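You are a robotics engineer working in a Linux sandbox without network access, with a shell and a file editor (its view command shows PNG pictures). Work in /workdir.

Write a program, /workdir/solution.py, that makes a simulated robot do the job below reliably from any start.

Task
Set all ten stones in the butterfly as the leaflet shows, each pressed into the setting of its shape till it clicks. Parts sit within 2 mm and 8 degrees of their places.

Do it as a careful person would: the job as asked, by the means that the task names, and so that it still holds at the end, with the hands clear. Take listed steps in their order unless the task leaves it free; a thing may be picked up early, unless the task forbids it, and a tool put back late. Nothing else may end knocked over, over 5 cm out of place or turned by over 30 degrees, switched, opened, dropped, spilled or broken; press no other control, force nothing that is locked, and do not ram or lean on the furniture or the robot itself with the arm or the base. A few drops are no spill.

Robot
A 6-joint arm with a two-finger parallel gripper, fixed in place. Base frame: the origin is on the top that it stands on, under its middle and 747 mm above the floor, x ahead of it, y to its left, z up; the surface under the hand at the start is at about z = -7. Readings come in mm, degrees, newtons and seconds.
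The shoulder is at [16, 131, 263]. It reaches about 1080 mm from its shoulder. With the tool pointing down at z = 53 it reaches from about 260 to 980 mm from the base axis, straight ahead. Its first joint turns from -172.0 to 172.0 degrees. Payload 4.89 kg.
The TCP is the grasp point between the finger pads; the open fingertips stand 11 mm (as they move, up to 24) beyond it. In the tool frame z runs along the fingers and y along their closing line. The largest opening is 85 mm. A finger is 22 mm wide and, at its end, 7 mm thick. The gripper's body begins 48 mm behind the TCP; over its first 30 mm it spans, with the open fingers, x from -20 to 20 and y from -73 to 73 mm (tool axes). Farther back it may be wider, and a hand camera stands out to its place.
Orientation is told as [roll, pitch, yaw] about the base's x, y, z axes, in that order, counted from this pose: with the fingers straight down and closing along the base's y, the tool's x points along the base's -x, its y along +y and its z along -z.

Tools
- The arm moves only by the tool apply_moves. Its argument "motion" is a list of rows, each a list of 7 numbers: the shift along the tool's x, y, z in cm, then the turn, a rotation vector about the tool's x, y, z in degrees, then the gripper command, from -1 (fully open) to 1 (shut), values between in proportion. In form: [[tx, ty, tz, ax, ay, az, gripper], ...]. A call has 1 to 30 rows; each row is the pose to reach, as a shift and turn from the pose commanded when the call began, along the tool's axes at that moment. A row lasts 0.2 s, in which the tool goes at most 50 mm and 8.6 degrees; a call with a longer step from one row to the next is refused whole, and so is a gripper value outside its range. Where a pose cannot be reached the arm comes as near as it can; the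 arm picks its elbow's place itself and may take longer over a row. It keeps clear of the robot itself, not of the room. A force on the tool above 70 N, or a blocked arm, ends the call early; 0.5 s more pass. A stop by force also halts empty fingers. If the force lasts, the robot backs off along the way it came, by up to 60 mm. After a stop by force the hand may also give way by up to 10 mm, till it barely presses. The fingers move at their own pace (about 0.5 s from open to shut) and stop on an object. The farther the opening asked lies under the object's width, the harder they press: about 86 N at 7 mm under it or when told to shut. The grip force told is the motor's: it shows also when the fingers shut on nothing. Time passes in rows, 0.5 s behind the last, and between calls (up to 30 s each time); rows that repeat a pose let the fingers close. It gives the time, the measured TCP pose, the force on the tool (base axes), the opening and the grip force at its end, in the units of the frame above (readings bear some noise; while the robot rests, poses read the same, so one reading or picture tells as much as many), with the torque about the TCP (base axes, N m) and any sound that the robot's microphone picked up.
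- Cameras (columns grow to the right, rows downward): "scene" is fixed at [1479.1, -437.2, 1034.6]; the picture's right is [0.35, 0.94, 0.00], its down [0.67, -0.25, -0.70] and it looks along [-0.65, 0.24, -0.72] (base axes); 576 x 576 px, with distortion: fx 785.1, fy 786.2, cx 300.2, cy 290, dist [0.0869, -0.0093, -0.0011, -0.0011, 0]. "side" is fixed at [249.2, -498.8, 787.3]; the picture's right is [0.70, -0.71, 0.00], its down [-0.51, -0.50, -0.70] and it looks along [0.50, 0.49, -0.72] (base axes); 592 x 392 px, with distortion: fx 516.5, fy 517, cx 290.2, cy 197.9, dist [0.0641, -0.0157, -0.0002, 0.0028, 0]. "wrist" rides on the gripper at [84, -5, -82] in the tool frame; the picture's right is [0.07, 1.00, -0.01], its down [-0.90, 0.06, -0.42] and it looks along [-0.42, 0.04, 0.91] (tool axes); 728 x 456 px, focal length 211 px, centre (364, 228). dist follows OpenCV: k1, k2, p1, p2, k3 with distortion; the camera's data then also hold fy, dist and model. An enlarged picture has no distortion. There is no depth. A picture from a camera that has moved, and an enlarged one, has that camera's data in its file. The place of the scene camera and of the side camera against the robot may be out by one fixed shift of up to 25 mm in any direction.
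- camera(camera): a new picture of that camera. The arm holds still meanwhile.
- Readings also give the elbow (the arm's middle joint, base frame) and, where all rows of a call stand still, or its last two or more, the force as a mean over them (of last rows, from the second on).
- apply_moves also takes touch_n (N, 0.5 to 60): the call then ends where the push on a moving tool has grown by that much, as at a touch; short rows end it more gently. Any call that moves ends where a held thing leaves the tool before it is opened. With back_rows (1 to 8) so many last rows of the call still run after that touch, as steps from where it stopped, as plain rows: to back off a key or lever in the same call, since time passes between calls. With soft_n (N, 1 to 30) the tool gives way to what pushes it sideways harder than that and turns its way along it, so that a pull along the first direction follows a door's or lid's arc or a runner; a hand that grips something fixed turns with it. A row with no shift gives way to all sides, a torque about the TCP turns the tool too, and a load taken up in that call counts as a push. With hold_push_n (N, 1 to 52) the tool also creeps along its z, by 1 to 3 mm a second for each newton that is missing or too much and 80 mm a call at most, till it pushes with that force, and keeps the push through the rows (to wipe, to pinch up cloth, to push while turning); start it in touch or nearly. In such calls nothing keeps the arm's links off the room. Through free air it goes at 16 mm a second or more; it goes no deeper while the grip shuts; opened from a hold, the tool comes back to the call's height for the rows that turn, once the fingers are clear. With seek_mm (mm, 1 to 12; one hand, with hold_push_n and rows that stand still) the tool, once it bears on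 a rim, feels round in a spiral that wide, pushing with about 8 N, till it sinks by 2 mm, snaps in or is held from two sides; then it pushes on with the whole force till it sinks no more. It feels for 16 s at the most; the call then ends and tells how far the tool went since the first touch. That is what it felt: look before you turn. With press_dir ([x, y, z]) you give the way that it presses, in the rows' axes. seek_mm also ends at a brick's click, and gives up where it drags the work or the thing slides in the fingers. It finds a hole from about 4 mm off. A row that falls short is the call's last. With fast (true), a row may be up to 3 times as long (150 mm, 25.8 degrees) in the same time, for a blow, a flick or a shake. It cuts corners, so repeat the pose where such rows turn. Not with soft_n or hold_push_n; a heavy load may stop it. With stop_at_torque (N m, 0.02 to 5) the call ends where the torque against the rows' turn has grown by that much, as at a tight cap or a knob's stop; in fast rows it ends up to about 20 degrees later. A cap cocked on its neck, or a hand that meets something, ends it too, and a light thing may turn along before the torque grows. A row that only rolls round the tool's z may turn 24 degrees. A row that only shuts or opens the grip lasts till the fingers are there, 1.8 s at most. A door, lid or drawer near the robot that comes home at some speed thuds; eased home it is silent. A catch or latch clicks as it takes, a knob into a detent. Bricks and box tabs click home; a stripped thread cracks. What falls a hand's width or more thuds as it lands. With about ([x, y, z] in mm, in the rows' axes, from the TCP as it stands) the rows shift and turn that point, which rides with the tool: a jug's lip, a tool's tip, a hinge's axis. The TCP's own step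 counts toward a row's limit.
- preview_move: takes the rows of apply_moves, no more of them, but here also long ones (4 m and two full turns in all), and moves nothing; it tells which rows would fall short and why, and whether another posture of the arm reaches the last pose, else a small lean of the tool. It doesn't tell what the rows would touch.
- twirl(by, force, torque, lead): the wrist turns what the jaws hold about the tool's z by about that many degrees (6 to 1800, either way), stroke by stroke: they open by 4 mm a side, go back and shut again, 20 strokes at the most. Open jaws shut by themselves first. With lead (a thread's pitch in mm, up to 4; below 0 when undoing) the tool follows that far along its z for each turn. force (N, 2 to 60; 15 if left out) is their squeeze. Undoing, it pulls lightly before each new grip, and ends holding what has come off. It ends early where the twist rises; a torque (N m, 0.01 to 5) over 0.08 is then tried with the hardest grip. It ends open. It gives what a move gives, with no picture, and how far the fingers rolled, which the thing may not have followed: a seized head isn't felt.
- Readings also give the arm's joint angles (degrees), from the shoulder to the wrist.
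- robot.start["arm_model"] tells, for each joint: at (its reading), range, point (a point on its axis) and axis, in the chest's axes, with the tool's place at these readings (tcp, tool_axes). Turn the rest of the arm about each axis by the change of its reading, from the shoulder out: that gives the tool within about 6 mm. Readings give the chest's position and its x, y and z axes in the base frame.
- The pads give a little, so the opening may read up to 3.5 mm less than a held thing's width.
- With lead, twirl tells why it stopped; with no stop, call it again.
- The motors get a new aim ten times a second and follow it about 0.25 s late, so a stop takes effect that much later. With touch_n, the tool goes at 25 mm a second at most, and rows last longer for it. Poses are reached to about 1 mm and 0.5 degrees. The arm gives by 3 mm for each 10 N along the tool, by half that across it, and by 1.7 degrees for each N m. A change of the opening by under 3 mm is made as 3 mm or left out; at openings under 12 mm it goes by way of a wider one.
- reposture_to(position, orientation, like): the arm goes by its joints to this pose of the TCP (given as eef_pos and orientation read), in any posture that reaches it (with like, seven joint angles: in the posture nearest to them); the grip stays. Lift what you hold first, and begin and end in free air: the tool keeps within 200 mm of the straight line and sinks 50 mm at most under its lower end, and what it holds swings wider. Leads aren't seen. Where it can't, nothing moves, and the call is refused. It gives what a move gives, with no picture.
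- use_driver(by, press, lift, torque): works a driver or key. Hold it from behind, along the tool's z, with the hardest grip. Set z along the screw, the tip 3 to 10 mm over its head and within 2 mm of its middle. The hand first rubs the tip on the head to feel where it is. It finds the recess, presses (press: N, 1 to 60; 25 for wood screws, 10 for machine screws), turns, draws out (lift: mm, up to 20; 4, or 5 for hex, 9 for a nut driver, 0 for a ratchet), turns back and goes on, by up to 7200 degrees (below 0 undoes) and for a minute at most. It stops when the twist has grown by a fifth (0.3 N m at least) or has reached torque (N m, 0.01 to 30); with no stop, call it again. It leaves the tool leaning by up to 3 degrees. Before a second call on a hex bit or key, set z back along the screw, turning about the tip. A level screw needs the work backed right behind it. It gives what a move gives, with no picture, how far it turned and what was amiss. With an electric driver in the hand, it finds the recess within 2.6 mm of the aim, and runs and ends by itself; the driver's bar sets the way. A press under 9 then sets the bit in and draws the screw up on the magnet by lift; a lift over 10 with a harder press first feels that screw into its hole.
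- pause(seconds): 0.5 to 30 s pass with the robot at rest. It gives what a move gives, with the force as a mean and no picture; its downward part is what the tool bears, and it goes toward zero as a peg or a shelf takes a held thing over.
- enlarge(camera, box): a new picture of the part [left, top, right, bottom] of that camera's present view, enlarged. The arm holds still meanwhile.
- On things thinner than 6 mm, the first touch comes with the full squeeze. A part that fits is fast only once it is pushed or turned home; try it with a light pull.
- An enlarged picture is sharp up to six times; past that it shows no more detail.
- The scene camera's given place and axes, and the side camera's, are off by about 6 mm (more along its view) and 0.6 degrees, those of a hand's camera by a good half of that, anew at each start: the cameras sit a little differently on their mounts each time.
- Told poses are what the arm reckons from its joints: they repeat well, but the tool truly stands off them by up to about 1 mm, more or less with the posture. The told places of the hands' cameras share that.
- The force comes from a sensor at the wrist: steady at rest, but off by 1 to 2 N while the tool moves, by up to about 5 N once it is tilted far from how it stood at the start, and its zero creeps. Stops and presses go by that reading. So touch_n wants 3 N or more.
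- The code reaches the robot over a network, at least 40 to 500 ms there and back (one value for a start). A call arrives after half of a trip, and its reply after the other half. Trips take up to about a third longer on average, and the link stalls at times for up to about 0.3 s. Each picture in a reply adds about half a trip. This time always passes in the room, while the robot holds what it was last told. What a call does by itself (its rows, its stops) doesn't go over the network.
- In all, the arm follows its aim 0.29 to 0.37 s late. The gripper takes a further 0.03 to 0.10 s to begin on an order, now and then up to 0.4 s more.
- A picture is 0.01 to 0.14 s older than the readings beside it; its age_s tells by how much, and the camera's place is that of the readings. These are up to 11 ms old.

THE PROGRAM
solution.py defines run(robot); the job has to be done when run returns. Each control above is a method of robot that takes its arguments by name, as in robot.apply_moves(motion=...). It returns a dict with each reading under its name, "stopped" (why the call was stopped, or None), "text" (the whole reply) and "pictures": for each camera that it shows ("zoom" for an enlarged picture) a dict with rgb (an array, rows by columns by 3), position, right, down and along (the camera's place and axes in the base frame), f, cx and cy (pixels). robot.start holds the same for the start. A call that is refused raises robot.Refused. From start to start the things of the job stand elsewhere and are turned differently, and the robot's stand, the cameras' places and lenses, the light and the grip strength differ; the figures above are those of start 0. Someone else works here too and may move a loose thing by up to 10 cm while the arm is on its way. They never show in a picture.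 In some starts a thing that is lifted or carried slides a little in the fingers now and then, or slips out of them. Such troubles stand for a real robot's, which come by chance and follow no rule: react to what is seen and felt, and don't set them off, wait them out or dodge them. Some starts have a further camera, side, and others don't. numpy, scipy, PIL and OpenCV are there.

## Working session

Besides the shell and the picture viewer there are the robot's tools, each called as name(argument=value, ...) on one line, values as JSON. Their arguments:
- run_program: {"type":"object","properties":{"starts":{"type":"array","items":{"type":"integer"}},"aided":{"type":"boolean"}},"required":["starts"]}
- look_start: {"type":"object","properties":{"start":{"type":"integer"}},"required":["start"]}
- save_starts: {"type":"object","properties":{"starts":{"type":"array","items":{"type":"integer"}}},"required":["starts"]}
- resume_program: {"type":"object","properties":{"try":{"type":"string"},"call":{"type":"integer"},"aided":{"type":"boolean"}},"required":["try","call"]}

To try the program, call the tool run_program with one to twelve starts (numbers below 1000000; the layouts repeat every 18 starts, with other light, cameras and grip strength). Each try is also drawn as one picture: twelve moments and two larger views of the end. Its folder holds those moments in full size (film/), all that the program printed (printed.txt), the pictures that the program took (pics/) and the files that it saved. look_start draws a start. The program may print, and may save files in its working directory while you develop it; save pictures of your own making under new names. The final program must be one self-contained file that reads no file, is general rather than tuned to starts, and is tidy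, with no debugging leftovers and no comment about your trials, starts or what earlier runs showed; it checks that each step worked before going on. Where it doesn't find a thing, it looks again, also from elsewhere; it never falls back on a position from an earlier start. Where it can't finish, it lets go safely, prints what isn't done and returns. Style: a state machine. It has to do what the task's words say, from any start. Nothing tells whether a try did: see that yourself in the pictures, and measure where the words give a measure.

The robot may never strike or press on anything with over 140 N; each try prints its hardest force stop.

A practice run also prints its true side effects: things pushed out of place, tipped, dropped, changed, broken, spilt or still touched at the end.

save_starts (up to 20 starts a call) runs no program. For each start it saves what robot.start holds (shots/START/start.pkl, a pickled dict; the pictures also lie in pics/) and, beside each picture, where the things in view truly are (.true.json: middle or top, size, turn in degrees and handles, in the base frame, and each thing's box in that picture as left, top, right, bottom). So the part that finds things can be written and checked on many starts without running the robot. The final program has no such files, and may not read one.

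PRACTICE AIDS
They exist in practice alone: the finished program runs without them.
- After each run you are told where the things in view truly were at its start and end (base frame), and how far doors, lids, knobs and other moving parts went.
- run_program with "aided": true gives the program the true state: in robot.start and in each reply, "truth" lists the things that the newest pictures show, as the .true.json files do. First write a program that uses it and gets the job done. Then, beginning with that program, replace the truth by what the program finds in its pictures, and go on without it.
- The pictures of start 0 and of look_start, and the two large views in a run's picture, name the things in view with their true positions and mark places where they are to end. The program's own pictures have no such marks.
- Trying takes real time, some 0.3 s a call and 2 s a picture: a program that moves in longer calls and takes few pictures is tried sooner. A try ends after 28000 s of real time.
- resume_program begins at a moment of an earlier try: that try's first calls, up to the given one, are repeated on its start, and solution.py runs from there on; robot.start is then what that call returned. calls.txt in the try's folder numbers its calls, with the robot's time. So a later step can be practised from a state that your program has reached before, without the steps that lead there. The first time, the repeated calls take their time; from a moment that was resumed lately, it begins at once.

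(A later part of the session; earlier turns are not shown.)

```bash
cd /workdir && ls && wc -l src/*.py && cat src/f_job.py
```

```text
__pycache__
dev
pics
runs
shots
solution.py
src
start0
  210 src/a_head.py
  138 src/b_plaque.py
  260 src/c_stone.py
   48 src/d_room.py
  209 src/e_hand.py
   69 src/e_take.py
  599 src/f_job.py
 1533 total
# ---------------------------------------------------------------- the job

HIGH = 350.0                # the TCP's height for looking round
CRUISE = 64.0               # over the table: a held stone passes over those that are set
RELEASE = 6.0               # by which the fingers open to let go
SHARP = 0.2                 # edges that stand out less are not those of the stone
SUNK = 2.8                  # a stone that is less high over its home is inside the rim
TRIES = 10                  # for one stone
MOST_STATES = 500
BARE_SPOTS = ((0, -63), (-88, -8), (88, -8))    # on the plaque's board

# Where the camera looks from: ahead of the plaque's middle, to its left, and the wrist's swing.
STATIONS = ((130, -60, 90), (-180, -60, 90), (-180, 20, -90), (130, 20, -90))
MORE_STATIONS = ((0, 0, 0), (250, 60, 0), (0, -200, 0), (-250, -180, 0), (-300, 80, 0))


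class Job:
    """The state machine. Each state does one step, checks it, and gives the next state."""

    def __init__(self, robot):
        self.robot, self.hand = robot, Hand(robot)
        self.todo = [(cut, seat) for cut, seats in STEPS for seat in seats]
        self.done = []
        self.plaque = self.table = self.light = None
        self.room = np.zeros((0, 3))    # points on the things that stand round the work
        self.blobs = []                 # the loose stones
        self.stone = None               # the one to be set, where it lies
        self.held = None                # the one in the fingers, in the tool's frame
        self.tried = []                 # the grips taken on it so far
        self.toppling = False           # tipping it over was tried last, not gripping it
        self.doubts = []                # places at which a stone did not show clearly
        self.setbacks = 0

    def run(self):
        state = self.find_plaque
        for _ in range(MOST_STATES):
            try:
                state = state()
            except (Trouble, self.robot.Refused) as trouble:
                print(f"Setback: {trouble}")
                self.setbacks += 1
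                state = self.recover
            if state is None or self.setbacks >= TRIES:
                break
        try:
            self.withdraw()
        finally:
            for cut, seat in self.todo:
                print(f"Not done: the {cut.name} stone at {seat} on the plaque.")

    # ------------------------------------------------------------ getting about

    def travel(self, place, yaw, pace=45.0):
        """Goes to a pose by the lowest way that keeps the hand clear of the room."""
        hand = self.hand
        floor = HIGH if self.table is None else self.table + CRUISE
        lowest = min(max(floor, min(hand.aim[2], place[2])), HIGH)
        begin, end = np.r_[hand.aim, hand.yaw], np.r_[place, yaw]

        def is_clear(a, b):
            count = int(np.linalg.norm(b - a) / 10) + 2
            return all(clearance(self.room, pose[:3], hand_axes(pose[3]), 35) > 14
                       for pose in np.linspace(a, b, count))

        def routes():
            for z in np.r_[np.arange(lowest, HIGH, 20), HIGH]:
                a, b = (np.r_[within_reach(at_height(pose, max(pose[2], z)), 0), pose[3]]
                        for pose in (begin, end))
                yield from ([a, b], [a, np.r_[b[:3], a[3]], b], [a, np.r_[a[:3], b[3]], b])

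        for route in routes():
            if all(map(is_clear, route, route[1:])):
                break
        for pose in route + [end]:
            if np.abs(pose - np.r_[hand.aim, hand.yaw]).max() > 1:
                hand.go(pose[:3], pose[3], pace=pace)

    def lift(self):
        """Goes straight up, clear of the plaque, and sets the fingers straight down."""
        hand = self.hand
        place = at_height(hand.aim, max(hand.aim[2], self.table + CRUISE))
        hand.move(place, pace=15)
        if hand.axes[2, 2] > -0.999:
            hand.go(place, hand.yaw)

    def let_go(self):
        self.hand.grip(self.hand.width + RELEASE)
        self.held = None
        self.lift()

    def at_home(self, cut, seat):
        """A stone as it is to sit in a setting."""
        return Stone(cut, self.plaque.point(seat, GOLD_TOP + GIRDLE), spin(self.plaque.yaw),
                     self.plaque.scale)

    def cramping(self, point):
        """A cost for the hand's poses at a point, which grows as things stand closer to it."""
        tall = self.room[:, 2] > self.table + 25
        low = [self.room[~tall], self.plaque.relief()]
        low += [traced(ring) for step in self.done for ring in self.at_home(*step).rings()[:2]]
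        low += [at_height(traced(blob.hull), blob.place[2] + 3) for blob in self.blobs]
        tall, low = (points[np.hypot(*(points - point)[:, :2].T) < radius]
                     for points, radius in ((self.room[tall], 400), (np.vstack(low), 110)))

        def cost(place, axes, opening):
            return (3 * np.exp(-clearance(tall, place, axes, opening) / 8)
                    + 2 * np.exp(-clearance(low, place, axes, opening) / 1.5))
        return cost

    def look_down(self, point, span, height, aside=0.0, veer=0.0):
        """A picture of a point from above, with the TCP at least this far over the table."""
        hand = self.hand
        yaws = sorted(wrist_yaws(point, hand.yaw, 30), key=lambda yaw: abs(yaw - hand.yaw - veer))
        poses = [(hand.eye_over(point - spin(yaw) @ [aside, 0, 0], yaw, z), yaw)
                 for z in np.r_[np.arange(self.table + height, HIGH, 60), HIGH] for yaw in yaws]
        for place, yaw in poses:
            if (abs(yaw - easy_yaw(place)) < WRIST_SWING
                    and apart(place + hand_axes(yaw) @ hand.eye, point) < aside + 40
                    and clearance(self.room, place, hand_axes(yaw), 35) > 25):
                break
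        else:
            yaw = easy_yaw(point)
            place = hand.eye_over(point, yaw, HIGH)
        self.travel(place, yaw)
        hand.settle()
        return hand.look(point, span)

    # ------------------------------------------------------------ keeping track

    def doubts_at(self, place):
        return sum(apart(place, other) < 12 for other in self.doubts)

    def check_sharpness(self, stone, sharpness, complaint):
        """A stone that has shown poorly in several looks is in the end taken as it shows."""
        if sharpness < SHARP * (1 - self.doubts_at(stone.place) / 6):
            self.doubts.append(stone.place)
            raise Trouble(f"the {stone.cut.name} stone {complaint}")

    def follow_plaque(self, view):
        """Updates the plaque's pose from a picture; tells whether it was found there."""
        plaque, share = fit_plaque([view], self.plaque, (3, 1.5, 1.0))
        if share < 0.7:
            plaque, _ = spot_plaque(view, self.plaque.place, 280, 3, self.plaque.scale)
            plaque, share = fit_plaque([view], plaque, (9, 5, 2.5, 1.5, 1.0))
        found = share >= 0.7 and abs(plaque.table - self.table) < 3
        if found:
            self.plaque = plaque
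        return found

    def check_plaque(self):
        """Looks at the plaque from where the hand is or, failing that, from above."""
        self.hand.settle()
        below = at_height(self.hand.place + self.hand.axes @ [35, 0, 0], self.plaque.place[2])
        if not (self.follow_plaque(self.hand.look(below, 170))
                or self.follow_plaque(self.look_down(self.plaque.place, 460, 220, 60))):
            raise Trouble("the plaque is out of sight")

    def loose_blobs(self, view, centre, reach, step, cuts=CUTS):
        """The blobs in a picture, but for the stones that are set."""
        plaque, found = self.plaque, []
        for on_plaque, height in ((False, GIRDLE), (True, GOLD_TOP + GIRDLE)):
            level = at_height(centre, self.table + height * plaque.scale)
            found += [blob for blob in find_blobs(view, level, reach, step, self.light,
                                                  plaque.scale, cuts)
                      if (plaque.beyond(blob.place) < 0) == on_plaque and blob.merit > 0.2
                      and not any(apart(plaque.point(seat), blob.place) < 11
                                  for cut, seat in self.done if cut.resembles(blob.cut))]
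        return found

    def same_blob(self, view, blob):
        """A blob as a close picture shows it, if it does."""
        return min(merged(self.loose_blobs(view, blob.place, 36, 0.25, [blob.cut])), default=None,
                   key=lambda other: apart(other.place, blob.place))

    def in_fingers(self):
        """Where the held stone is now."""
        if not self.hand.is_holding:
            raise Trouble("the stone has left the fingers")
        return carried(self.held, self.hand.place, self.hand.axes)

    def check_held(self):
        """Looks at how the stone sits in the fingers; tells how far it has slid in them."""
        hand, stone = self.hand, self.in_fingers()
        view = hand.look(stone.place, 58)
        across = hand.axes[:, 1]
        along = unit(np.cross(stone.place - view.place, across))
        freedoms = np.array([[*along, 0, 0, 0], [*across, 0, 0, 0], ON_A_TOP[2]])
        guesses = [stone.moved(freedoms[0] * shift) for shift in (0, -1.5, 1.5, -3, 3)]
        guesses += [replace(stone, place=hand.place + spin(twist) @ (stone.place - hand.place),
                            axes=spin(twist) @ stone.axes)
                    for twist in (-24, -12, 12, 24) if abs(twist) < stone.cut.period / 10]
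        seen, sharpness = fit_stone([view], guesses, freedoms)
        if sharpness < SHARP:
            return np.inf
        self.held = held_by(seen, hand.place, hand.axes)
        return abs((seen.place - stone.place) @ along)

    def seat_poses(self, held):
        """The hand's poses that put a stone, held so, home in its setting."""
        home = self.at_home(*self.todo[0])
        yaw = home.yaw - bearing(FINGERS_DOWN @ held.axes[:, 0])
        return [(home.place - hand_axes(yaw) @ held.place, yaw)
                for yaw in wrist_yaws(home.place, yaw, home.cut.period)]

    def seat_cost(self, cramping, place, yaw, from_yaw):
        """At a setting, the hand wants room, and its camera the plaque in view."""
        eye = place + hand_axes(yaw) @ self.hand.eye
        opening = self.todo[0][0].width * self.plaque.scale + RELEASE
        return (cramping(place, hand_axes(yaw), opening) + abs(yaw - from_yaw) / 3000
                + apart(eye, self.plaque.place) / 1500)

    # ------------------------------------------------------------ states: getting to know the bench

    def find_plaque(self):
        hand = self.hand
        hand.go(within_reach(at_height(hand.aim, HIGH), 10))
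        hints = [spot_plaque(View(self.robot.camera(camera=name)["pictures"][name]),
                             10 * UP, 1050, 6) for name in self.robot.start["pictures"]]
        places = [plaque.place for plaque, _ in sorted(hints, key=lambda hint: -hint[1])]
        places += [PIVOT + spin(easy_yaw(hand.place) + swing) @ [550, 0, 10]
                   for swing in (0, -35, 35, -70)]
        for place in places:
            for _ in range(2):
                yaw = easy_yaw(place)
                self.travel(hand.eye_over(place - spin(yaw) @ [50, 0, 0], yaw, HIGH), yaw)
                hand.settle()
                view = hand.look(place, 460)
                plaque, match = spot_plaque(view, place, 330, 3)
                plaque, share = fit_plaque([view], plaque, (10, 6, 3, 1.5))
                if match > 0.45 and share > 0.8 and apart(plaque.place, place) < 70:
                    self.plaque, self.light = plaque, light_colour(view, plaque)
                    return self.calibrate
                if match < 0.45:
                    break
                place = at_height(plaque.place, place[2])
        raise Trouble("the plaque is not to be seen")

    def calibrate(self):
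        """Finds the kit's size and the camera's mount, from views all round the plaque."""
        hand, plaque, views = self.hand, self.plaque, []
        easy = easy_yaw(plaque.place)
        hand.opening = SHUT
        for ahead, z, swing in ((60, 300, 0), (-100, 260, 0), (0, 220, -110), (0, 120, -110),
                                (0, 120, 0), (0, 120, 110), (0, 220, 110)):
            hand.go(at_height(plaque.place + spin(easy) @ [ahead, 0, 0], z), easy + swing)
            hand.settle()
            views.append(hand.look(plaque.place, 250))
            plaque, share = fit_plaque(views, plaque, (10, 5, 2.5, 1.5), calibrate=True)
            if fit_plaque(views[-1:], plaque, (1.5,))[1] < 0.6:
                raise Trouble("the plaque is not where it was")
        self.plaque, share = fit_plaque(views, plaque, (5, 2.5, 1.2, 1.0), calibrate=True)
        if share < 0.75:
            raise Trouble("the views of the plaque disagree")
        hand.mount = views[0].mount
        return self.feel_height

    def feel_height(self):
        """Touches the plaque, to tie the heights that the camera sees to the fingertips."""
        hand, plaque = self.hand, self.plaque
        yaw = min(wrist_yaws(plaque.place, plaque.yaw - 90, 30),
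                  key=lambda yaw: abs(wrap(yaw - plaque.yaw + 90)))
        spot = plaque.point(BARE_SPOTS[0], BOARD_TOP) + finger_length(SHUT) * UP
        hand.go(hand.aim, yaw)
        hand.go(spot + 55 * UP)
        if hand.move(spot - 30 * UP, pace=2.0, touch=4):
            raise Trouble("the fingers met nothing")
        hand.go(hand.aim + 3 * UP)
        hand.move(hand.aim - 6 * UP, pace=0.4, touch=4)
        hand.settle()
        board = hand.place[2] - finger_length(SHUT)
        hand.go(hand.aim + 40 * UP)
        hand.settle()
        seen, share = fit_plaque([hand.look(plaque.place, 200)], plaque, (3, 1.5, 1.0))
        if share < 0.7 or apart(seen.place, plaque.place) > 4:
            raise Trouble("the plaque is not where it was")
        rise = board - seen.point(BARE_SPOTS[0], BOARD_TOP)[2]
        hand.mount = hand.mount + np.r_[rise * (hand.axes @ hand.eye_axes)[2], 0, 0, 0]
        self.plaque = replace(seen, place=seen.place + rise * UP)
        self.table = self.plaque.table
        return self.survey

    def survey(self):
        """Maps the loose stones and the things that stand round them."""
        hand, middle = self.hand, self.plaque.place
        frame = spin(bearing(middle - PIVOT))
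        sightings, room = [], []
        for number, (ahead, left, swing) in enumerate(STATIONS + MORE_STATIONS, 1):
            spot = middle + frame @ [ahead, left, 0]
            yaw = easy_yaw(spot) + swing
            centre, views = hand.eye_over(spot, yaw, HIGH, spare=50), []
            for offset in [(0, 0), *polygon(4, 40, 40)]:
                self.travel(centre + frame @ at_height(offset, 0), yaw)
< truncated lines 310-314 >
...ll[self.plaque.beyond(tall) > 10]
            for view in views:
                covered = KDTree(view.project(tall))
                sightings += [blob for blob in self.loose_blobs(view, view.place, 400, 1.0)
                              if len(covered.query_ball_point(view.project(blob.place), 6)) < 3]
            self.blobs = [blob for blob in merged(sightings) if blob.merit > 1]
            wanted = Counter(cut for cut, _ in self.todo)
            if number >= len(STATIONS) and not wanted - Counter(b.cut for b in self.blobs):
                break
        points = np.vstack(room)
        other = self.plaque.beyond(points) > 12
        for blob in self.blobs:
            other &= ((KDTree(blob.hull).query(points[:, :2])[0] > 14)
                      | (points[:, 2] > self.table + 25))
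        self.room = thinned(points[other])
        return self.locate

    # ------------------------------------------------------------ states: setting one stone

    def likeliest_blob(self, cut):
        """Takes a stone of this cut from the map: first the one just handled, or one on the
        plaque; for want of any, a surplus one of a like colour."""
        surplus = Counter(blob.cut for blob in self.blobs) - Counter(cut for cut, _ in self.todo)
        blobs = [blob for blob in self.blobs
                 if blob.cut is cut or blob.cut in surplus and blob.cut.resembles(cut)]
        if not blobs:
            raise Trouble(f"no {cut.name} stone is to be seen")
        blob = min(blobs, key=lambda blob: (
            blob.merit < np.inf, self.doubts_at(blob.place), blob.cut is not cut, blob.merit < 3,
            self.plaque.beyond(blob.place) > 0))
        self.blobs.remove(blob)
        return replace(blob, cut=cut)

    def locate(self):
        """Looks closely at a stone of the cut that comes next."""
        hand, plaque, cut = self.hand, self.plaque, self.todo[0][0]
        blob = self.likeliest_blob(cut)
        hand.opening = SHUT
        view = self.look_down(blob.place, 75, 110, 35, veer=60 * self.doubts_at(blob.place) % 210)
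        place, blob = blob.place, self.same_blob(view, blob)
        if blob is None:
            self.doubts.append(place)
            raise Trouble(f"the {cut.name} stone is not where it was")
        guess = upright_match(blob, plaque.scale)
        guesses = [guess.moved(ON_A_TOP[2] * twist) for twist in (0, -1.5, 1.5)]
        self.stone, sharpness = fit_stone([view], guesses, ON_A_TOP)
        if sharpness > 2 * SHARP and plaque.beyond(blob.place) > 5:
            return self.grasp
        return partial(self.study, view, blob)

    def study(self, view, blob):
        """Finds out from more views how a stone lies that may be tipped or raised."""
        hand, plaque, sightings = self.hand, self.plaque, [(view, blob)]
        for offset in ((45, 45), (45, -45), (-60, 0)):
            spot = blob.place + spin(hand.yaw) @ at_height(offset, 0)
            place = hand.eye_over(spot, hand.yaw, hand.aim[2])
            while clearance(self.room, place, hand.axes, 35) < 25 and place[2] < HIGH:
                place = hand.eye_over(spot, hand.yaw, place[2] + 40)
            yaws = wrist_yaws(place, hand.yaw, 10)
            self.travel(place, yaws[np.abs(yaws - hand.yaw).argmin()])
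            hand.settle()
            view = hand.look(blob.place, 85)
            sightings.append((view, self.same_blob(view, blob)))
        stone, sharpness = fit_anyhow(*zip(*sightings), self.stone, plaque.floors(blob.place))
        self.check_sharpness(stone, sharpness, "does not show how it lies")
        self.stone = stone if stone.tilt > 3.5 else replace(stone, axes=spin(stone.yaw))
        for step in self.todo:
            home = self.at_home(*step)
            if (home.cut is stone.cut and apart(home.place, stone.place) < 2 and stone.tilt < 8
                    and stone.place[2] - home.place[2] < SUNK):
                self.todo.sort(key=lambda other: other is not step)
                return self.press_top
        if stone.cut is DROP and abs(stone.tilt - 90) < 15:
            self.toppling = not self.toppling
            return self.topple if self.toppling else self.grasp
        return self.grasp

    def choose_grip(self):
        """The grip that holds best, has room here and at the setting, and has not failed."""
        hand, stone = self.hand, self.stone
        here, there = self.cramping(stone.place), self.cramping(self.at_home(*self.todo[0]).place)
        choices = sorted(grips(stone), key=lambda grip: grip.cost)
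        seating = {grip: min([9.0] + [self.seat_cost(there, *pose, grip.yaw) for pose in
                                      self.seat_poses(held_by(stone, grip.place, grip.axes))])
                   for grip in choices if grip.plain}
        easiest = min(seating.values(), default=0.0)
        best = (np.inf, None)
        for grip in choices:
            if grip.cost > best[0]:
                break
            cost = (grip.cost + here(grip.place, grip.axes, grip.width + grip.play)
                    + min(seating.get(grip, easiest) - easiest, 1) + abs(grip.yaw - hand.yaw) / 5000
                    + sum(0.7 for other in self.tried
                          if apart(other.place, grip.place) < 9 and abs(other.yaw - grip.yaw) < 12))
            if cost < best[0]:
                best = (cost, grip)
        return best[1]

    def grasp(self):
        hand, stone, grip = self.hand, self.stone, self.choose_grip()
        self.tried.append(grip)
        place, hand.opening = grip.place, grip.width + grip.play
        self.travel(place + 35 * UP, grip.yaw)
        for height in (18, 0):
            hand.move(place + height * UP, grip.yaw, grip.lean, pace=4, touch=5)
            hand.settle()
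            if np.linalg.norm(hand.place - place - height * UP) > 2.5:
                raise Trouble("the fingers do not get down to the stone")
            seen, sharpness = fit_stone([hand.look(stone.place, 58)], [stone], ON_A_TOP)
            self.check_sharpness(stone, sharpness * (apart(seen.place, stone.place) < 3),
                                 "is not where it was")
            place = grip.place + seen.place - stone.place
        if abs(hand.place[2] - place[2]) > 0.5:
            hand.go(place + UP)
            hand.move(place, touch=5)
        hand.pinch(grip.width)
        plain = grip.plain and abs(hand.width - grip.width) < 1.5
        if plain:
            hand.grip(SHUT)
        self.held = held_by(seen, hand.place, hand.axes)
        if not (hand.move(hand.aim + 9 * UP, pace=3, touch=10) if plain else hand.pick()):
            self.let_go()
            raise Trouble(f"the {stone.cut.name} stone does not come up")
        return self.carry if plain and self.check_held() < 3 else self.put_down

    def carry(self):
        """Takes the stone to above its setting."""
        hand, before = self.hand, self.plaque
        poses = self.seat_poses(self.held)
        if not poses:
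            return self.put_down
        there = self.cramping(poses[0][0])
        place, yaw = min(poses, key=lambda pose: self.seat_cost(there, *pose, hand.yaw))
        self.travel(at_height(place, self.table + CRUISE), yaw, pace=20)
        self.check_plaque()
        moved = apart(before.place, self.plaque.place) + abs(wrap(before.yaw - self.plaque.yaw))
        return self.carry if moved > 4 or apart(hand.place, place) > 4 else self.align

    def align(self):
        """Brings the stone just over the rim of its setting."""
        hand = self.hand
        hover = (RIM_TOP - GOLD_TOP + 2.5) * UP
        for _ in range(4):
            if self.check_held() > 1:
                return self.put_down
            place, yaw = min(self.seat_poses(self.held), key=lambda pose: abs(pose[1] - hand.yaw),
                             default=(hand.place, np.inf))
            if apart(place, hand.place) > 10 or abs(yaw - hand.yaw) > 15:
                return self.carry
            if (apart(place, hand.place) < 0.55 and hand.place[2] < place[2] + 10
                    and abs(yaw - hand.yaw) < 1.5 + 100 / self.held.cut.period):
                break
            hand.go(place + hover + UP * (hand.aim[2] < place[2] + hover[2] + 0.5), yaw,
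                    pace=4, touch=5)
            self.check_plaque()
        return self.press

    def press(self):
        """Lowers the stone into its setting, presses as hard as the grip allows, and lets go."""
        hand, clicks, home = self.hand, self.hand.clicks, self.at_home(*self.todo[0])

        def is_inside():
            return self.in_fingers().place[2] - home.place[2] < SUNK

        hand.push(LIGHT)
        if hand.clicks == clicks and not is_inside():
            hand.push(20, seek_mm=3)
        for force in (13, 22):
            if hand.clicks == clicks and is_inside():
                hand.push(force)
        hand.push(1)
        if hand.clicks == clicks and not is_inside():
            raise Trouble("the stone stays on the rim")
        self.let_go()
        return self.tick_off if hand.clicks > clicks else self.press_top

    def press_top(self):
        """Presses with shut fingers on a stone that sits in its setting, till it clicks."""
        hand, clicks, home = self.hand, self.hand.clicks, self.at_home(*self.todo[0])
        top = home.rings()[0].mean(0) + finger_length(SHUT) * UP
        there = self.cramping(top)
        yaw = min(wrist_yaws(top, hand.yaw, 30),
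                  key=lambda yaw: there(top, hand_axes(yaw), SHUT) + abs(yaw - hand.yaw) / 300)
        self.travel(at_height(top, self.table + CRUISE), yaw)
        hand.grip(SHUT)
        self.check_plaque()
        if apart(self.at_home(*self.todo[0]).place, home.place) > 2 or apart(hand.place, top) > 2:
            return self.press_top
        hand.move(top + 4 * UP, pace=3, touch=5)
        hand.push(LIGHT)
        if not -2 < hand.place[2] - top[2] < SUNK + 0.7:
            raise Trouble("the stone is not in its setting")
        for force in (22, 32, 42, FIRM, FIRM + 10):
            if hand.clicks == clicks:
                hand.push(force)
        hand.push(1)
        if hand.clicks == clicks and hand.place[2] - top[2] > 0.6 + 0.2 * self.setbacks:
            raise Trouble("the stone did not click home")
        self.lift()
        return self.tick_off

    def tick_off(self):
        self.done.append(self.todo.pop(0))
        self.setbacks, self.tried, self.toppling = 0, [], False
        return self.locate if self.todo else self.inspect

    def inspect(self):
        """Checks from above that each setting holds its stone."""
        unseen = self.done
        for height, aside in ((130, 40), (200, 110), (300, 0)):
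            view = self.look_down(self.plaque.place, 300, height, aside)
            self.follow_plaque(view)
            middle = self.plaque.point((0, 0), GOLD_TOP + GIRDLE)
            blobs = find_blobs(view, middle, 125, 0.5, self.light, self.plaque.scale)
            unseen = [(cut, seat) for cut, seat in unseen
                      if not any(blob.cut is cut and apart(blob.place, self.plaque.point(seat)) < 6
                                 for blob in blobs)]
            if not unseen:
                return None
        self.todo, self.done = unseen, [step for step in self.done if step not in unseen]
        raise Trouble("a setting looks empty")

    # ------------------------------------------------------------ states: when things go wrong

    def put_down(self):
        """Stands the held stone on a bare spot of the board, turning it towards upright."""
        hand, held = self.hand, self.held
        lean = righting_lean(held.axes[:, 2])[0]
        lean *= abs(lean) > 10
        bare = min(BARE_SPOTS, key=lambda spot: any(
            apart(self.plaque.point(spot), blob.place) < 35 for blob in self.blobs))
        spot = self.plaque.point(bare, BOARD_TOP)
        tips = [(x, 0, finger_length(hand.width)) for x in (-11, 11)]
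        depth = -(np.vstack([held.corners(), tips]) @ hand_axes(0, lean)[2]).min()
        there, wanted = self.cramping(spot), easy_yaw(spot) - 80 if lean > 25 else hand.yaw

        def place_at(yaw):
            return at_height(spot - hand_axes(yaw, lean) @ held.place, spot[2] + depth)

        yaw = min(wrist_yaws(spot, wanted, 15), key=lambda yaw: abs(yaw - wanted) / 100 + there(
            place_at(yaw) + 4 * UP, hand_axes(yaw, lean), hand.width + RELEASE))
        place = place_at(yaw)
        self.travel(at_height(place, self.table + CRUISE), yaw, pace=20)
        self.check_plaque()
        if apart(self.plaque.point(bare), spot) > 4 or apart(hand.place, place) > 4:
            return self.put_down
        hand.go(hand.aim, yaw, lean)
        if hand.move(place + 4 * UP, pace=4, touch=4):
            hand.move(place - 6 * UP, pace=1, touch=4)
        stone = carried(held, hand.place, hand.axes)
        self.let_go()
        return self.begin_again(stone)

    def topple(self):
        """Tips a stone that stands on a flank onto its underside, with the shut fingers.

        A drop that lies so offers them only a slope to grip.
        """
        hand, stone = self.hand, self.stone
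        way, corners = -unit(at_height(stone.axes[:, 2], 0)), stone.corners()
        ridge = corners[corners[:, 2] > corners[:, 2].max() - 1.5].mean(0)
        start = ridge - 19 * way + (finger_length(SHUT) - 5) * UP
        end = start + 31 * way + 3.5 * UP
        there = self.cramping(ridge)
        cost, yaw = min((sum(there(place, hand_axes(yaw), SHUT) for place in (start, end)), yaw)
                        for yaw in wrist_yaws(ridge, bearing(way) - 90, 180))
        if cost > 1:
            return self.grasp
        self.travel(start + 30 * UP, yaw)
        if hand.move(start, pace=4, touch=4):
            hand.move(end, pace=1.5, touch=4)
        self.lift()
        return self.begin_again(replace(stone, place=stone.place + 14 * way))

    def begin_again(self, stone):
        """Puts a stone back on the map, and gives the state that takes it from there."""
        self.blobs.insert(0, Blob(stone.cut, stone.place, stone.rings()[1, :, :2], np.inf))
        self.setbacks += 0.5
        return self.locate

    def recover(self):
        """Gets the hand clear, and goes on from what it finds."""
        if self.table is None:
            return self.find_plaque
        self.lift()
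        self.hand.grip(SHUT)
        self.check_plaque()
        if self.held is not None and self.hand.is_holding:
            return self.put_down
        self.held = None
        return self.survey

    def withdraw(self):
        """Sets down what is still held, takes the hand clear, and tells what is left undone."""
        hand = self.hand
        if self.held is not None and hand.is_holding:
            hand.move(at_height(hand.aim, self.table), pace=4, touch=4)
            hand.grip(hand.width + RELEASE)
        hand.move(at_height(hand.aim, max(hand.aim[2], 200)))


def run(robot):
    Job(robot).run()
```

```bash
cd /workdir && cat src/e_take.py src/e_hand.py
```

```text
# ---------------------------------------------------------------- ways to take a stone

GRIP_HEIGHT = 5.2           # of the fingertips on a stone: under its girdle, over a setting's rim
LEANS = (-25.0, 58.0)       # how far the hand can lean with its fingertips on a top


@dataclass(frozen=True, eq=False)
class Grip:
    place: np.ndarray
    yaw: float
    lean: float
    width: float            # of the stone between the fingers
    play: float             # by which they open wider than that
    plain: bool             # the stone can be set with this grip
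    cost: float             # grows as the grip holds worse

    @property
    def axes(self):
        return hand_axes(self.yaw, self.lean)


def held_by(stone, place, axes):
    """A stone in the frame of a tool that has this pose."""
    return replace(stone, place=(stone.place - place) @ axes, axes=axes.T @ stone.axes)


def carried(held, place, axes):
    """Where a stone is that a tool with this pose holds so."""
    return replace(held, place=place + axes @ held.place, axes=axes @ held.axes)


def righting_lean(crown):
    """The lean that best rights a stone whose crown points so in the tool's frame, and the
    tilt that is left."""
    leans = np.linspace(*LEANS, 40)
    rise = np.sin(np.radians(leans)) * crown[0] - np.cos(np.radians(leans)) * crown[2]
    return leans[rise.argmax()], np.degrees(np.arccos(min(rise.max(), 1)))


def grips(stone):
    """All ways in which the fingers can close on a stone, however it lies."""
    corners, crown = stone.rings().reshape(-1, 3), stone.axes[:, 2]
    sweep = np.arange(0, 180, 7.5)
    closings = (bearing(crown) + sweep if 30 < stone.tilt < 160
                else stone.yaw + np.unique(np.r_[sweep, stone.cut.sides % 180].round()))
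    lean = LEANS[0] if stone.tilt > 110 else 0.0
    for closing in closings:
        across, along = spin(closing).T[:2]
        spans = corners @ across
        pads = [softmax(side * spans / 0.15) @ corners for side in (1, -1)]
        height = GRIP_HEIGHT * stone.scale
        if stone.tilt > 30:
            height = np.clip(min(pad[2] for pad in pads) - 4 - stone.lowest, 1.8, height)
        tips = stone.lowest + max(height, 1.8 - 0.2 * lean)
        width, middle = np.ptp(spans), at_height(np.mean(pads, axis=0), tips)
        skew = abs((pads[0] - pads[1]) @ along) / width
        excess = min(width - stone.cut.width * stone.scale, 1)
        plain = stone.tilt < 4 and skew < 0.06 and excess < 1
        for yaw in wrist_yaws(middle, closing - 90, 180):
            axes = hand_axes(yaw, lean)
            cost = (4 * skew + 0.2 * excess + 0.6 * (not plain)
                    + righting_lean(crown @ axes)[1] / 25)
            if lean:
                cost += np.ptp(corners @ along) / 5
            for shift, play in product((0, -3.5, 3.5, -7, 7), (9, 4.5)):
                yield Grip(middle + axes @ [shift, 0, -finger_length(width)], yaw, lean, width,
                           play, plain, cost + (shift / 12) ** 2 + (9 - play) / 20)


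# ---------------------------------------------------------------- the hand

FINGERS_DOWN = np.diag([-1.0, 1.0, -1.0])
OPEN, SHUT = 85.0, 0.0
NARROWEST = 9.0                     # fingers that shut closer hold no stone
WRIST_SWING = 170.0                 # of the last joint, either way
PIVOT = np.array([60.0, 0.0, 0.0])  # the first joint's axis
WRIST_OFFSET = 133.0                # of the tool from the arm's plane
FREE_AIR = 310.0                    # over all that stands on the bench
BOW, GIVE = 0.12, 0.3               # mm by which the tool yields, outward and up, to a newton
LIGHT, FIRM = 5.0, 52.0             # N: a touch, and the most that the hand can hold a push at


class Trouble(Exception):
    """A step did not come out as it should."""


def finger_length(opening):
    """How far the fingertips stand beyond the TCP; they swing on parallel links."""
    return np.sqrt(57.5 ** 2 - (opening / 2 - 5.5) ** 2) - 33.2


def hand_axes(yaw, lean=0.0):
    """A lean is a turn about the fingers' closing line; above zero, it raises the camera."""
    return spin(yaw) @ FINGERS_DOWN @ turn([0, lean, 0])


def hand_gaps(points, opening):
    """How far points, in the tool's frame, are from the hand and all that is behind it."""
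    half = opening / 2
    parts = np.array([                  # x from and to, half the width, height over the tips
        (-11, 11, half + 7, 0), (-11, 11, half + 13.5, 5), (-20, 20, half + 31, 44),
        (-20, 20, half / 2 + 51, 58), (-20, 20, 70, 72), (-40, 40, 40, 80), (-58, 0, 18, 88),
        (0, 108, 25, 95)])
    x, y, z = (points[..., k, None] for k in range(3))
    outside = np.array([np.maximum(parts[:, 0] - x, x - parts[:, 1]), np.abs(y) - parts[:, 2],
                        parts[:, 3] - finger_length(opening) + z])
    return (np.linalg.norm(np.maximum(outside, 0), axis=0) + np.minimum(outside.max(0), 0)).min(-1)


def clearance(points, place, axes, opening):
    """The least gap between the hand and these points."""
    local = (points - place) @ axes
    local = local[(np.hypot(local[:, 0], local[:, 1]) < 160) & (local[:, 2] < 70)]
    return hand_gaps(local, opening).min(initial=45.0)


def easy_yaw(place):
    """The yaw at which the last joint is in the middle of its range."""
    sideways = np.degrees(np.arcsin(WRIST_OFFSET / max(apart(place, PIVOT), 200.0)))
    return bearing(place - PIVOT) - sideways


def wrist_yaws(place, yaw, period):
    """The yaws, whole periods away from this one, that the wrist can take at a place."""
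    easy = easy_yaw(place)
    swings = wrap(yaw - easy + np.arange(0, 360, period))
    return easy + swings[np.abs(swings) < WRIST_SWING]


def within_reach(place, spare):
    """The nearest place that the arm reaches with the fingers down, and length to spare.

    Swung to its left, the arm cannot lean back without meeting the robot's body.
    """
    swing = min(bearing(place - PIVOT), 128.0)
    shortest = 284.0 + max(place[2] - 40, 0) * np.interp(swing, (40, 55, 90, 130),
                                                         (0, 0.3, 0.37, 0.73))
    longest = np.hypot(np.sqrt(817.0 ** 2 - (place[2] - 21.0) ** 2) + 100.0, WRIST_OFFSET)
    radius = np.clip(apart(place, PIVOT), shortest + spare, longest - spare)
    return PIVOT + spin(swing) @ [radius, 0, place[2]]


class Hand:
    """Moves the tool in the base frame and takes the wrist camera's pictures."""

    def __init__(self, robot):
        self.robot = robot
        self.reading = robot.start
        self.opening = float(robot.start["gripper_width"])
        self.aim, self.aim_axes = self.place, self.axes
        self.clicks = 0
        self.mount = np.zeros(6)
        self.lens = View(robot.start["pictures"]["wrist"])
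        self.eye = (self.lens.place - self.place) @ self.axes
        self.eye_axes = self.axes.T @ self.lens.axes

    @property
    def place(self):
        return np.array(self.reading["eef_pos"], float)

    @property
    def axes(self):
        angles = Rotation.from_euler("xyz", self.reading["orientation"], degrees=True)
        return angles.as_matrix() @ FINGERS_DOWN

    @property
    def yaw(self):
        """Counted on through half turns, as the wrist's joints have it."""
        joints = self.reading["joint angles"]
        rough = joints[0] - joints[-1]
        return rough + wrap(bearing(self.aim_axes[:, 1]) - 90 - rough)

    @property
    def width(self):
        return self.reading["gripper_width"]

    @property
    def is_holding(self):
        return self.width > NARROWEST and self.reading["gripper_force"] > 6

    def note(self, reading):
        self.reading = reading
        heard = [line for line in reading["text"].splitlines() if line.startswith("heard")]
        self.clicks += any("snap" in line or "click" in line for line in heard)

    def send(self, poses, **options):
        """Runs rows through these poses, and keeps track of the pose that is commanded."""
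        grip = float(np.clip(1 - 2 * self.opening / OPEN, -1, 1))
        rows = [[*((place - self.aim) @ self.aim_axes / 10).tolist(),
                 *turn_vector(self.aim_axes.T @ axes).tolist(), grip] for place, axes in poses]
        self.note(self.robot.apply_moves(motion=rows, **options))
        place, axes = poses[-1]
        miss, twist = self.place - place, turn_vector(self.axes @ axes.T)
        arrived = (not self.reading["stopped"] and "hold_push_n" not in options
                   and np.linalg.norm(miss) < 4 and np.linalg.norm(twist) < 1.5)
        trust = 0.35 if arrived else 1.0
        self.aim, self.aim_axes = place + trust * miss, turn(trust * twist) @ axes
        return arrived

    def move(self, place, yaw=None, lean=0.0, pace=45.0, touch=None):
        """Goes straight to a pose, by pace mm a row; tells whether it got there."""
        start = np.r_[self.aim, self.yaw, turn_vector(hand_axes(self.yaw).T @ self.aim_axes)]
        way = (np.r_[place, start[3:]] if yaw is None else np.r_[place, yaw, 0, lean, 0]) - start
        count = int(max(np.linalg.norm(way[:3]) / pace,
                        (abs(way[3]) + np.linalg.norm(way[4:])) / 7.0)) + 1
        stops = start + way * np.arange(1, count + 1)[:, None] / count
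        options = {} if touch is None else {"touch_n": touch}
        return all(self.send([(s[:3], hand_axes(s[3]) @ turn(s[4:])) for s in part], **options)
                   for part in np.array_split(stops, -(-count // 28)))

    def go(self, *pose, **how):
        """As move, where falling short would matter."""
        if not self.move(*pose, **how):
            if self.reading["stopped"] or min(pose[0][2], self.aim[2]) < FREE_AIR:
                raise Trouble(self.reading["stopped"] or "the hand fell short")

    def grip(self, opening):
        self.opening = opening
        self.send([(self.aim, self.aim_axes)] * 2)

    def pinch(self, width):
        """Closes gently, step by step, on a thing of about this width."""
        wide = self.opening
        for opening in np.arange(width - 1.5, NARROWEST, -3.2):
            self.grip(opening)
            if np.linalg.norm(self.reading["wrist_force"]) > 20:
                break
            if self.is_holding:
                return
        self.grip(wide)
        raise Trouble("the fingers get no hold of the stone")

    def pick(self):
        """Lifts what is pinched, little by little, with the fingers following if it turns."""
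        for _ in range(8):
            if self.reading["gripper_force"] < 25 and self.opening > NARROWEST + 3.2:
                self.grip(self.opening - 3.2)
            self.move(self.aim + 2 * UP)
            if np.linalg.norm(self.reading["wrist_force"]) > 15:
                return False
        return self.is_holding

    def push(self, force, **options):
        """Pushes down with this force, drawing the hand in by as much as the arm bows out."""
        more = max(force, LIGHT) - max(self.reading["wrist_force"][2], LIGHT)
        inward = -BOW * more * spin(easy_yaw(self.aim))[:, 0]
        if force > FIRM:
            self.move(self.aim + 1.2 * (inward - GIVE * more * UP), pace=0.9, touch=more)
        else:
            self.send([(self.aim + inward * min(row / 2, 1), self.aim_axes) for row in range(1, 8)],
                      hold_push_n=force, **options)

    def settle(self):
        self.note(self.robot.pause(seconds=0.5))

    def look(self, point, span):
        """An enlarged picture from the wrist, about span mm high, round a point."""
        place, axes, width = self.place, self.axes, self.width
        local = ((point - place) @ axes - self.eye) @ self.eye_axes
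        detail = self.lens.focal[0] / max(local[2], 1.0)
        half = self.lens.size / 2 * np.clip(span * detail / self.lens.size[1], 1 / 6, 0.9)
        pixel = np.clip(self.lens.middle + detail * local[:2], half, self.lens.size - half)
        box = np.round(np.r_[pixel - half, pixel + half]).astype(int).tolist()

        def hidden(points):
            rays = (points - place) @ axes - self.eye
            shares = np.clip((self.eye[0] - np.array([[11], [-11]]))
                             / np.maximum(-rays[:, 0], 1), 0, 1)
            return (hand_gaps(self.eye + rays * shares[..., None], width) < 5).any(0)

        picture = self.robot.enlarge(camera="wrist", box=box)["pictures"]["zoom"]
        return View(picture, self.mount, hidden)

    def eye_over(self, point, yaw, z, spare=10.0):
        """The TCP's place, at height z, that puts the camera over a point."""
        return within_reach(at_height(point - hand_axes(yaw) @ self.eye, z), spare)
```

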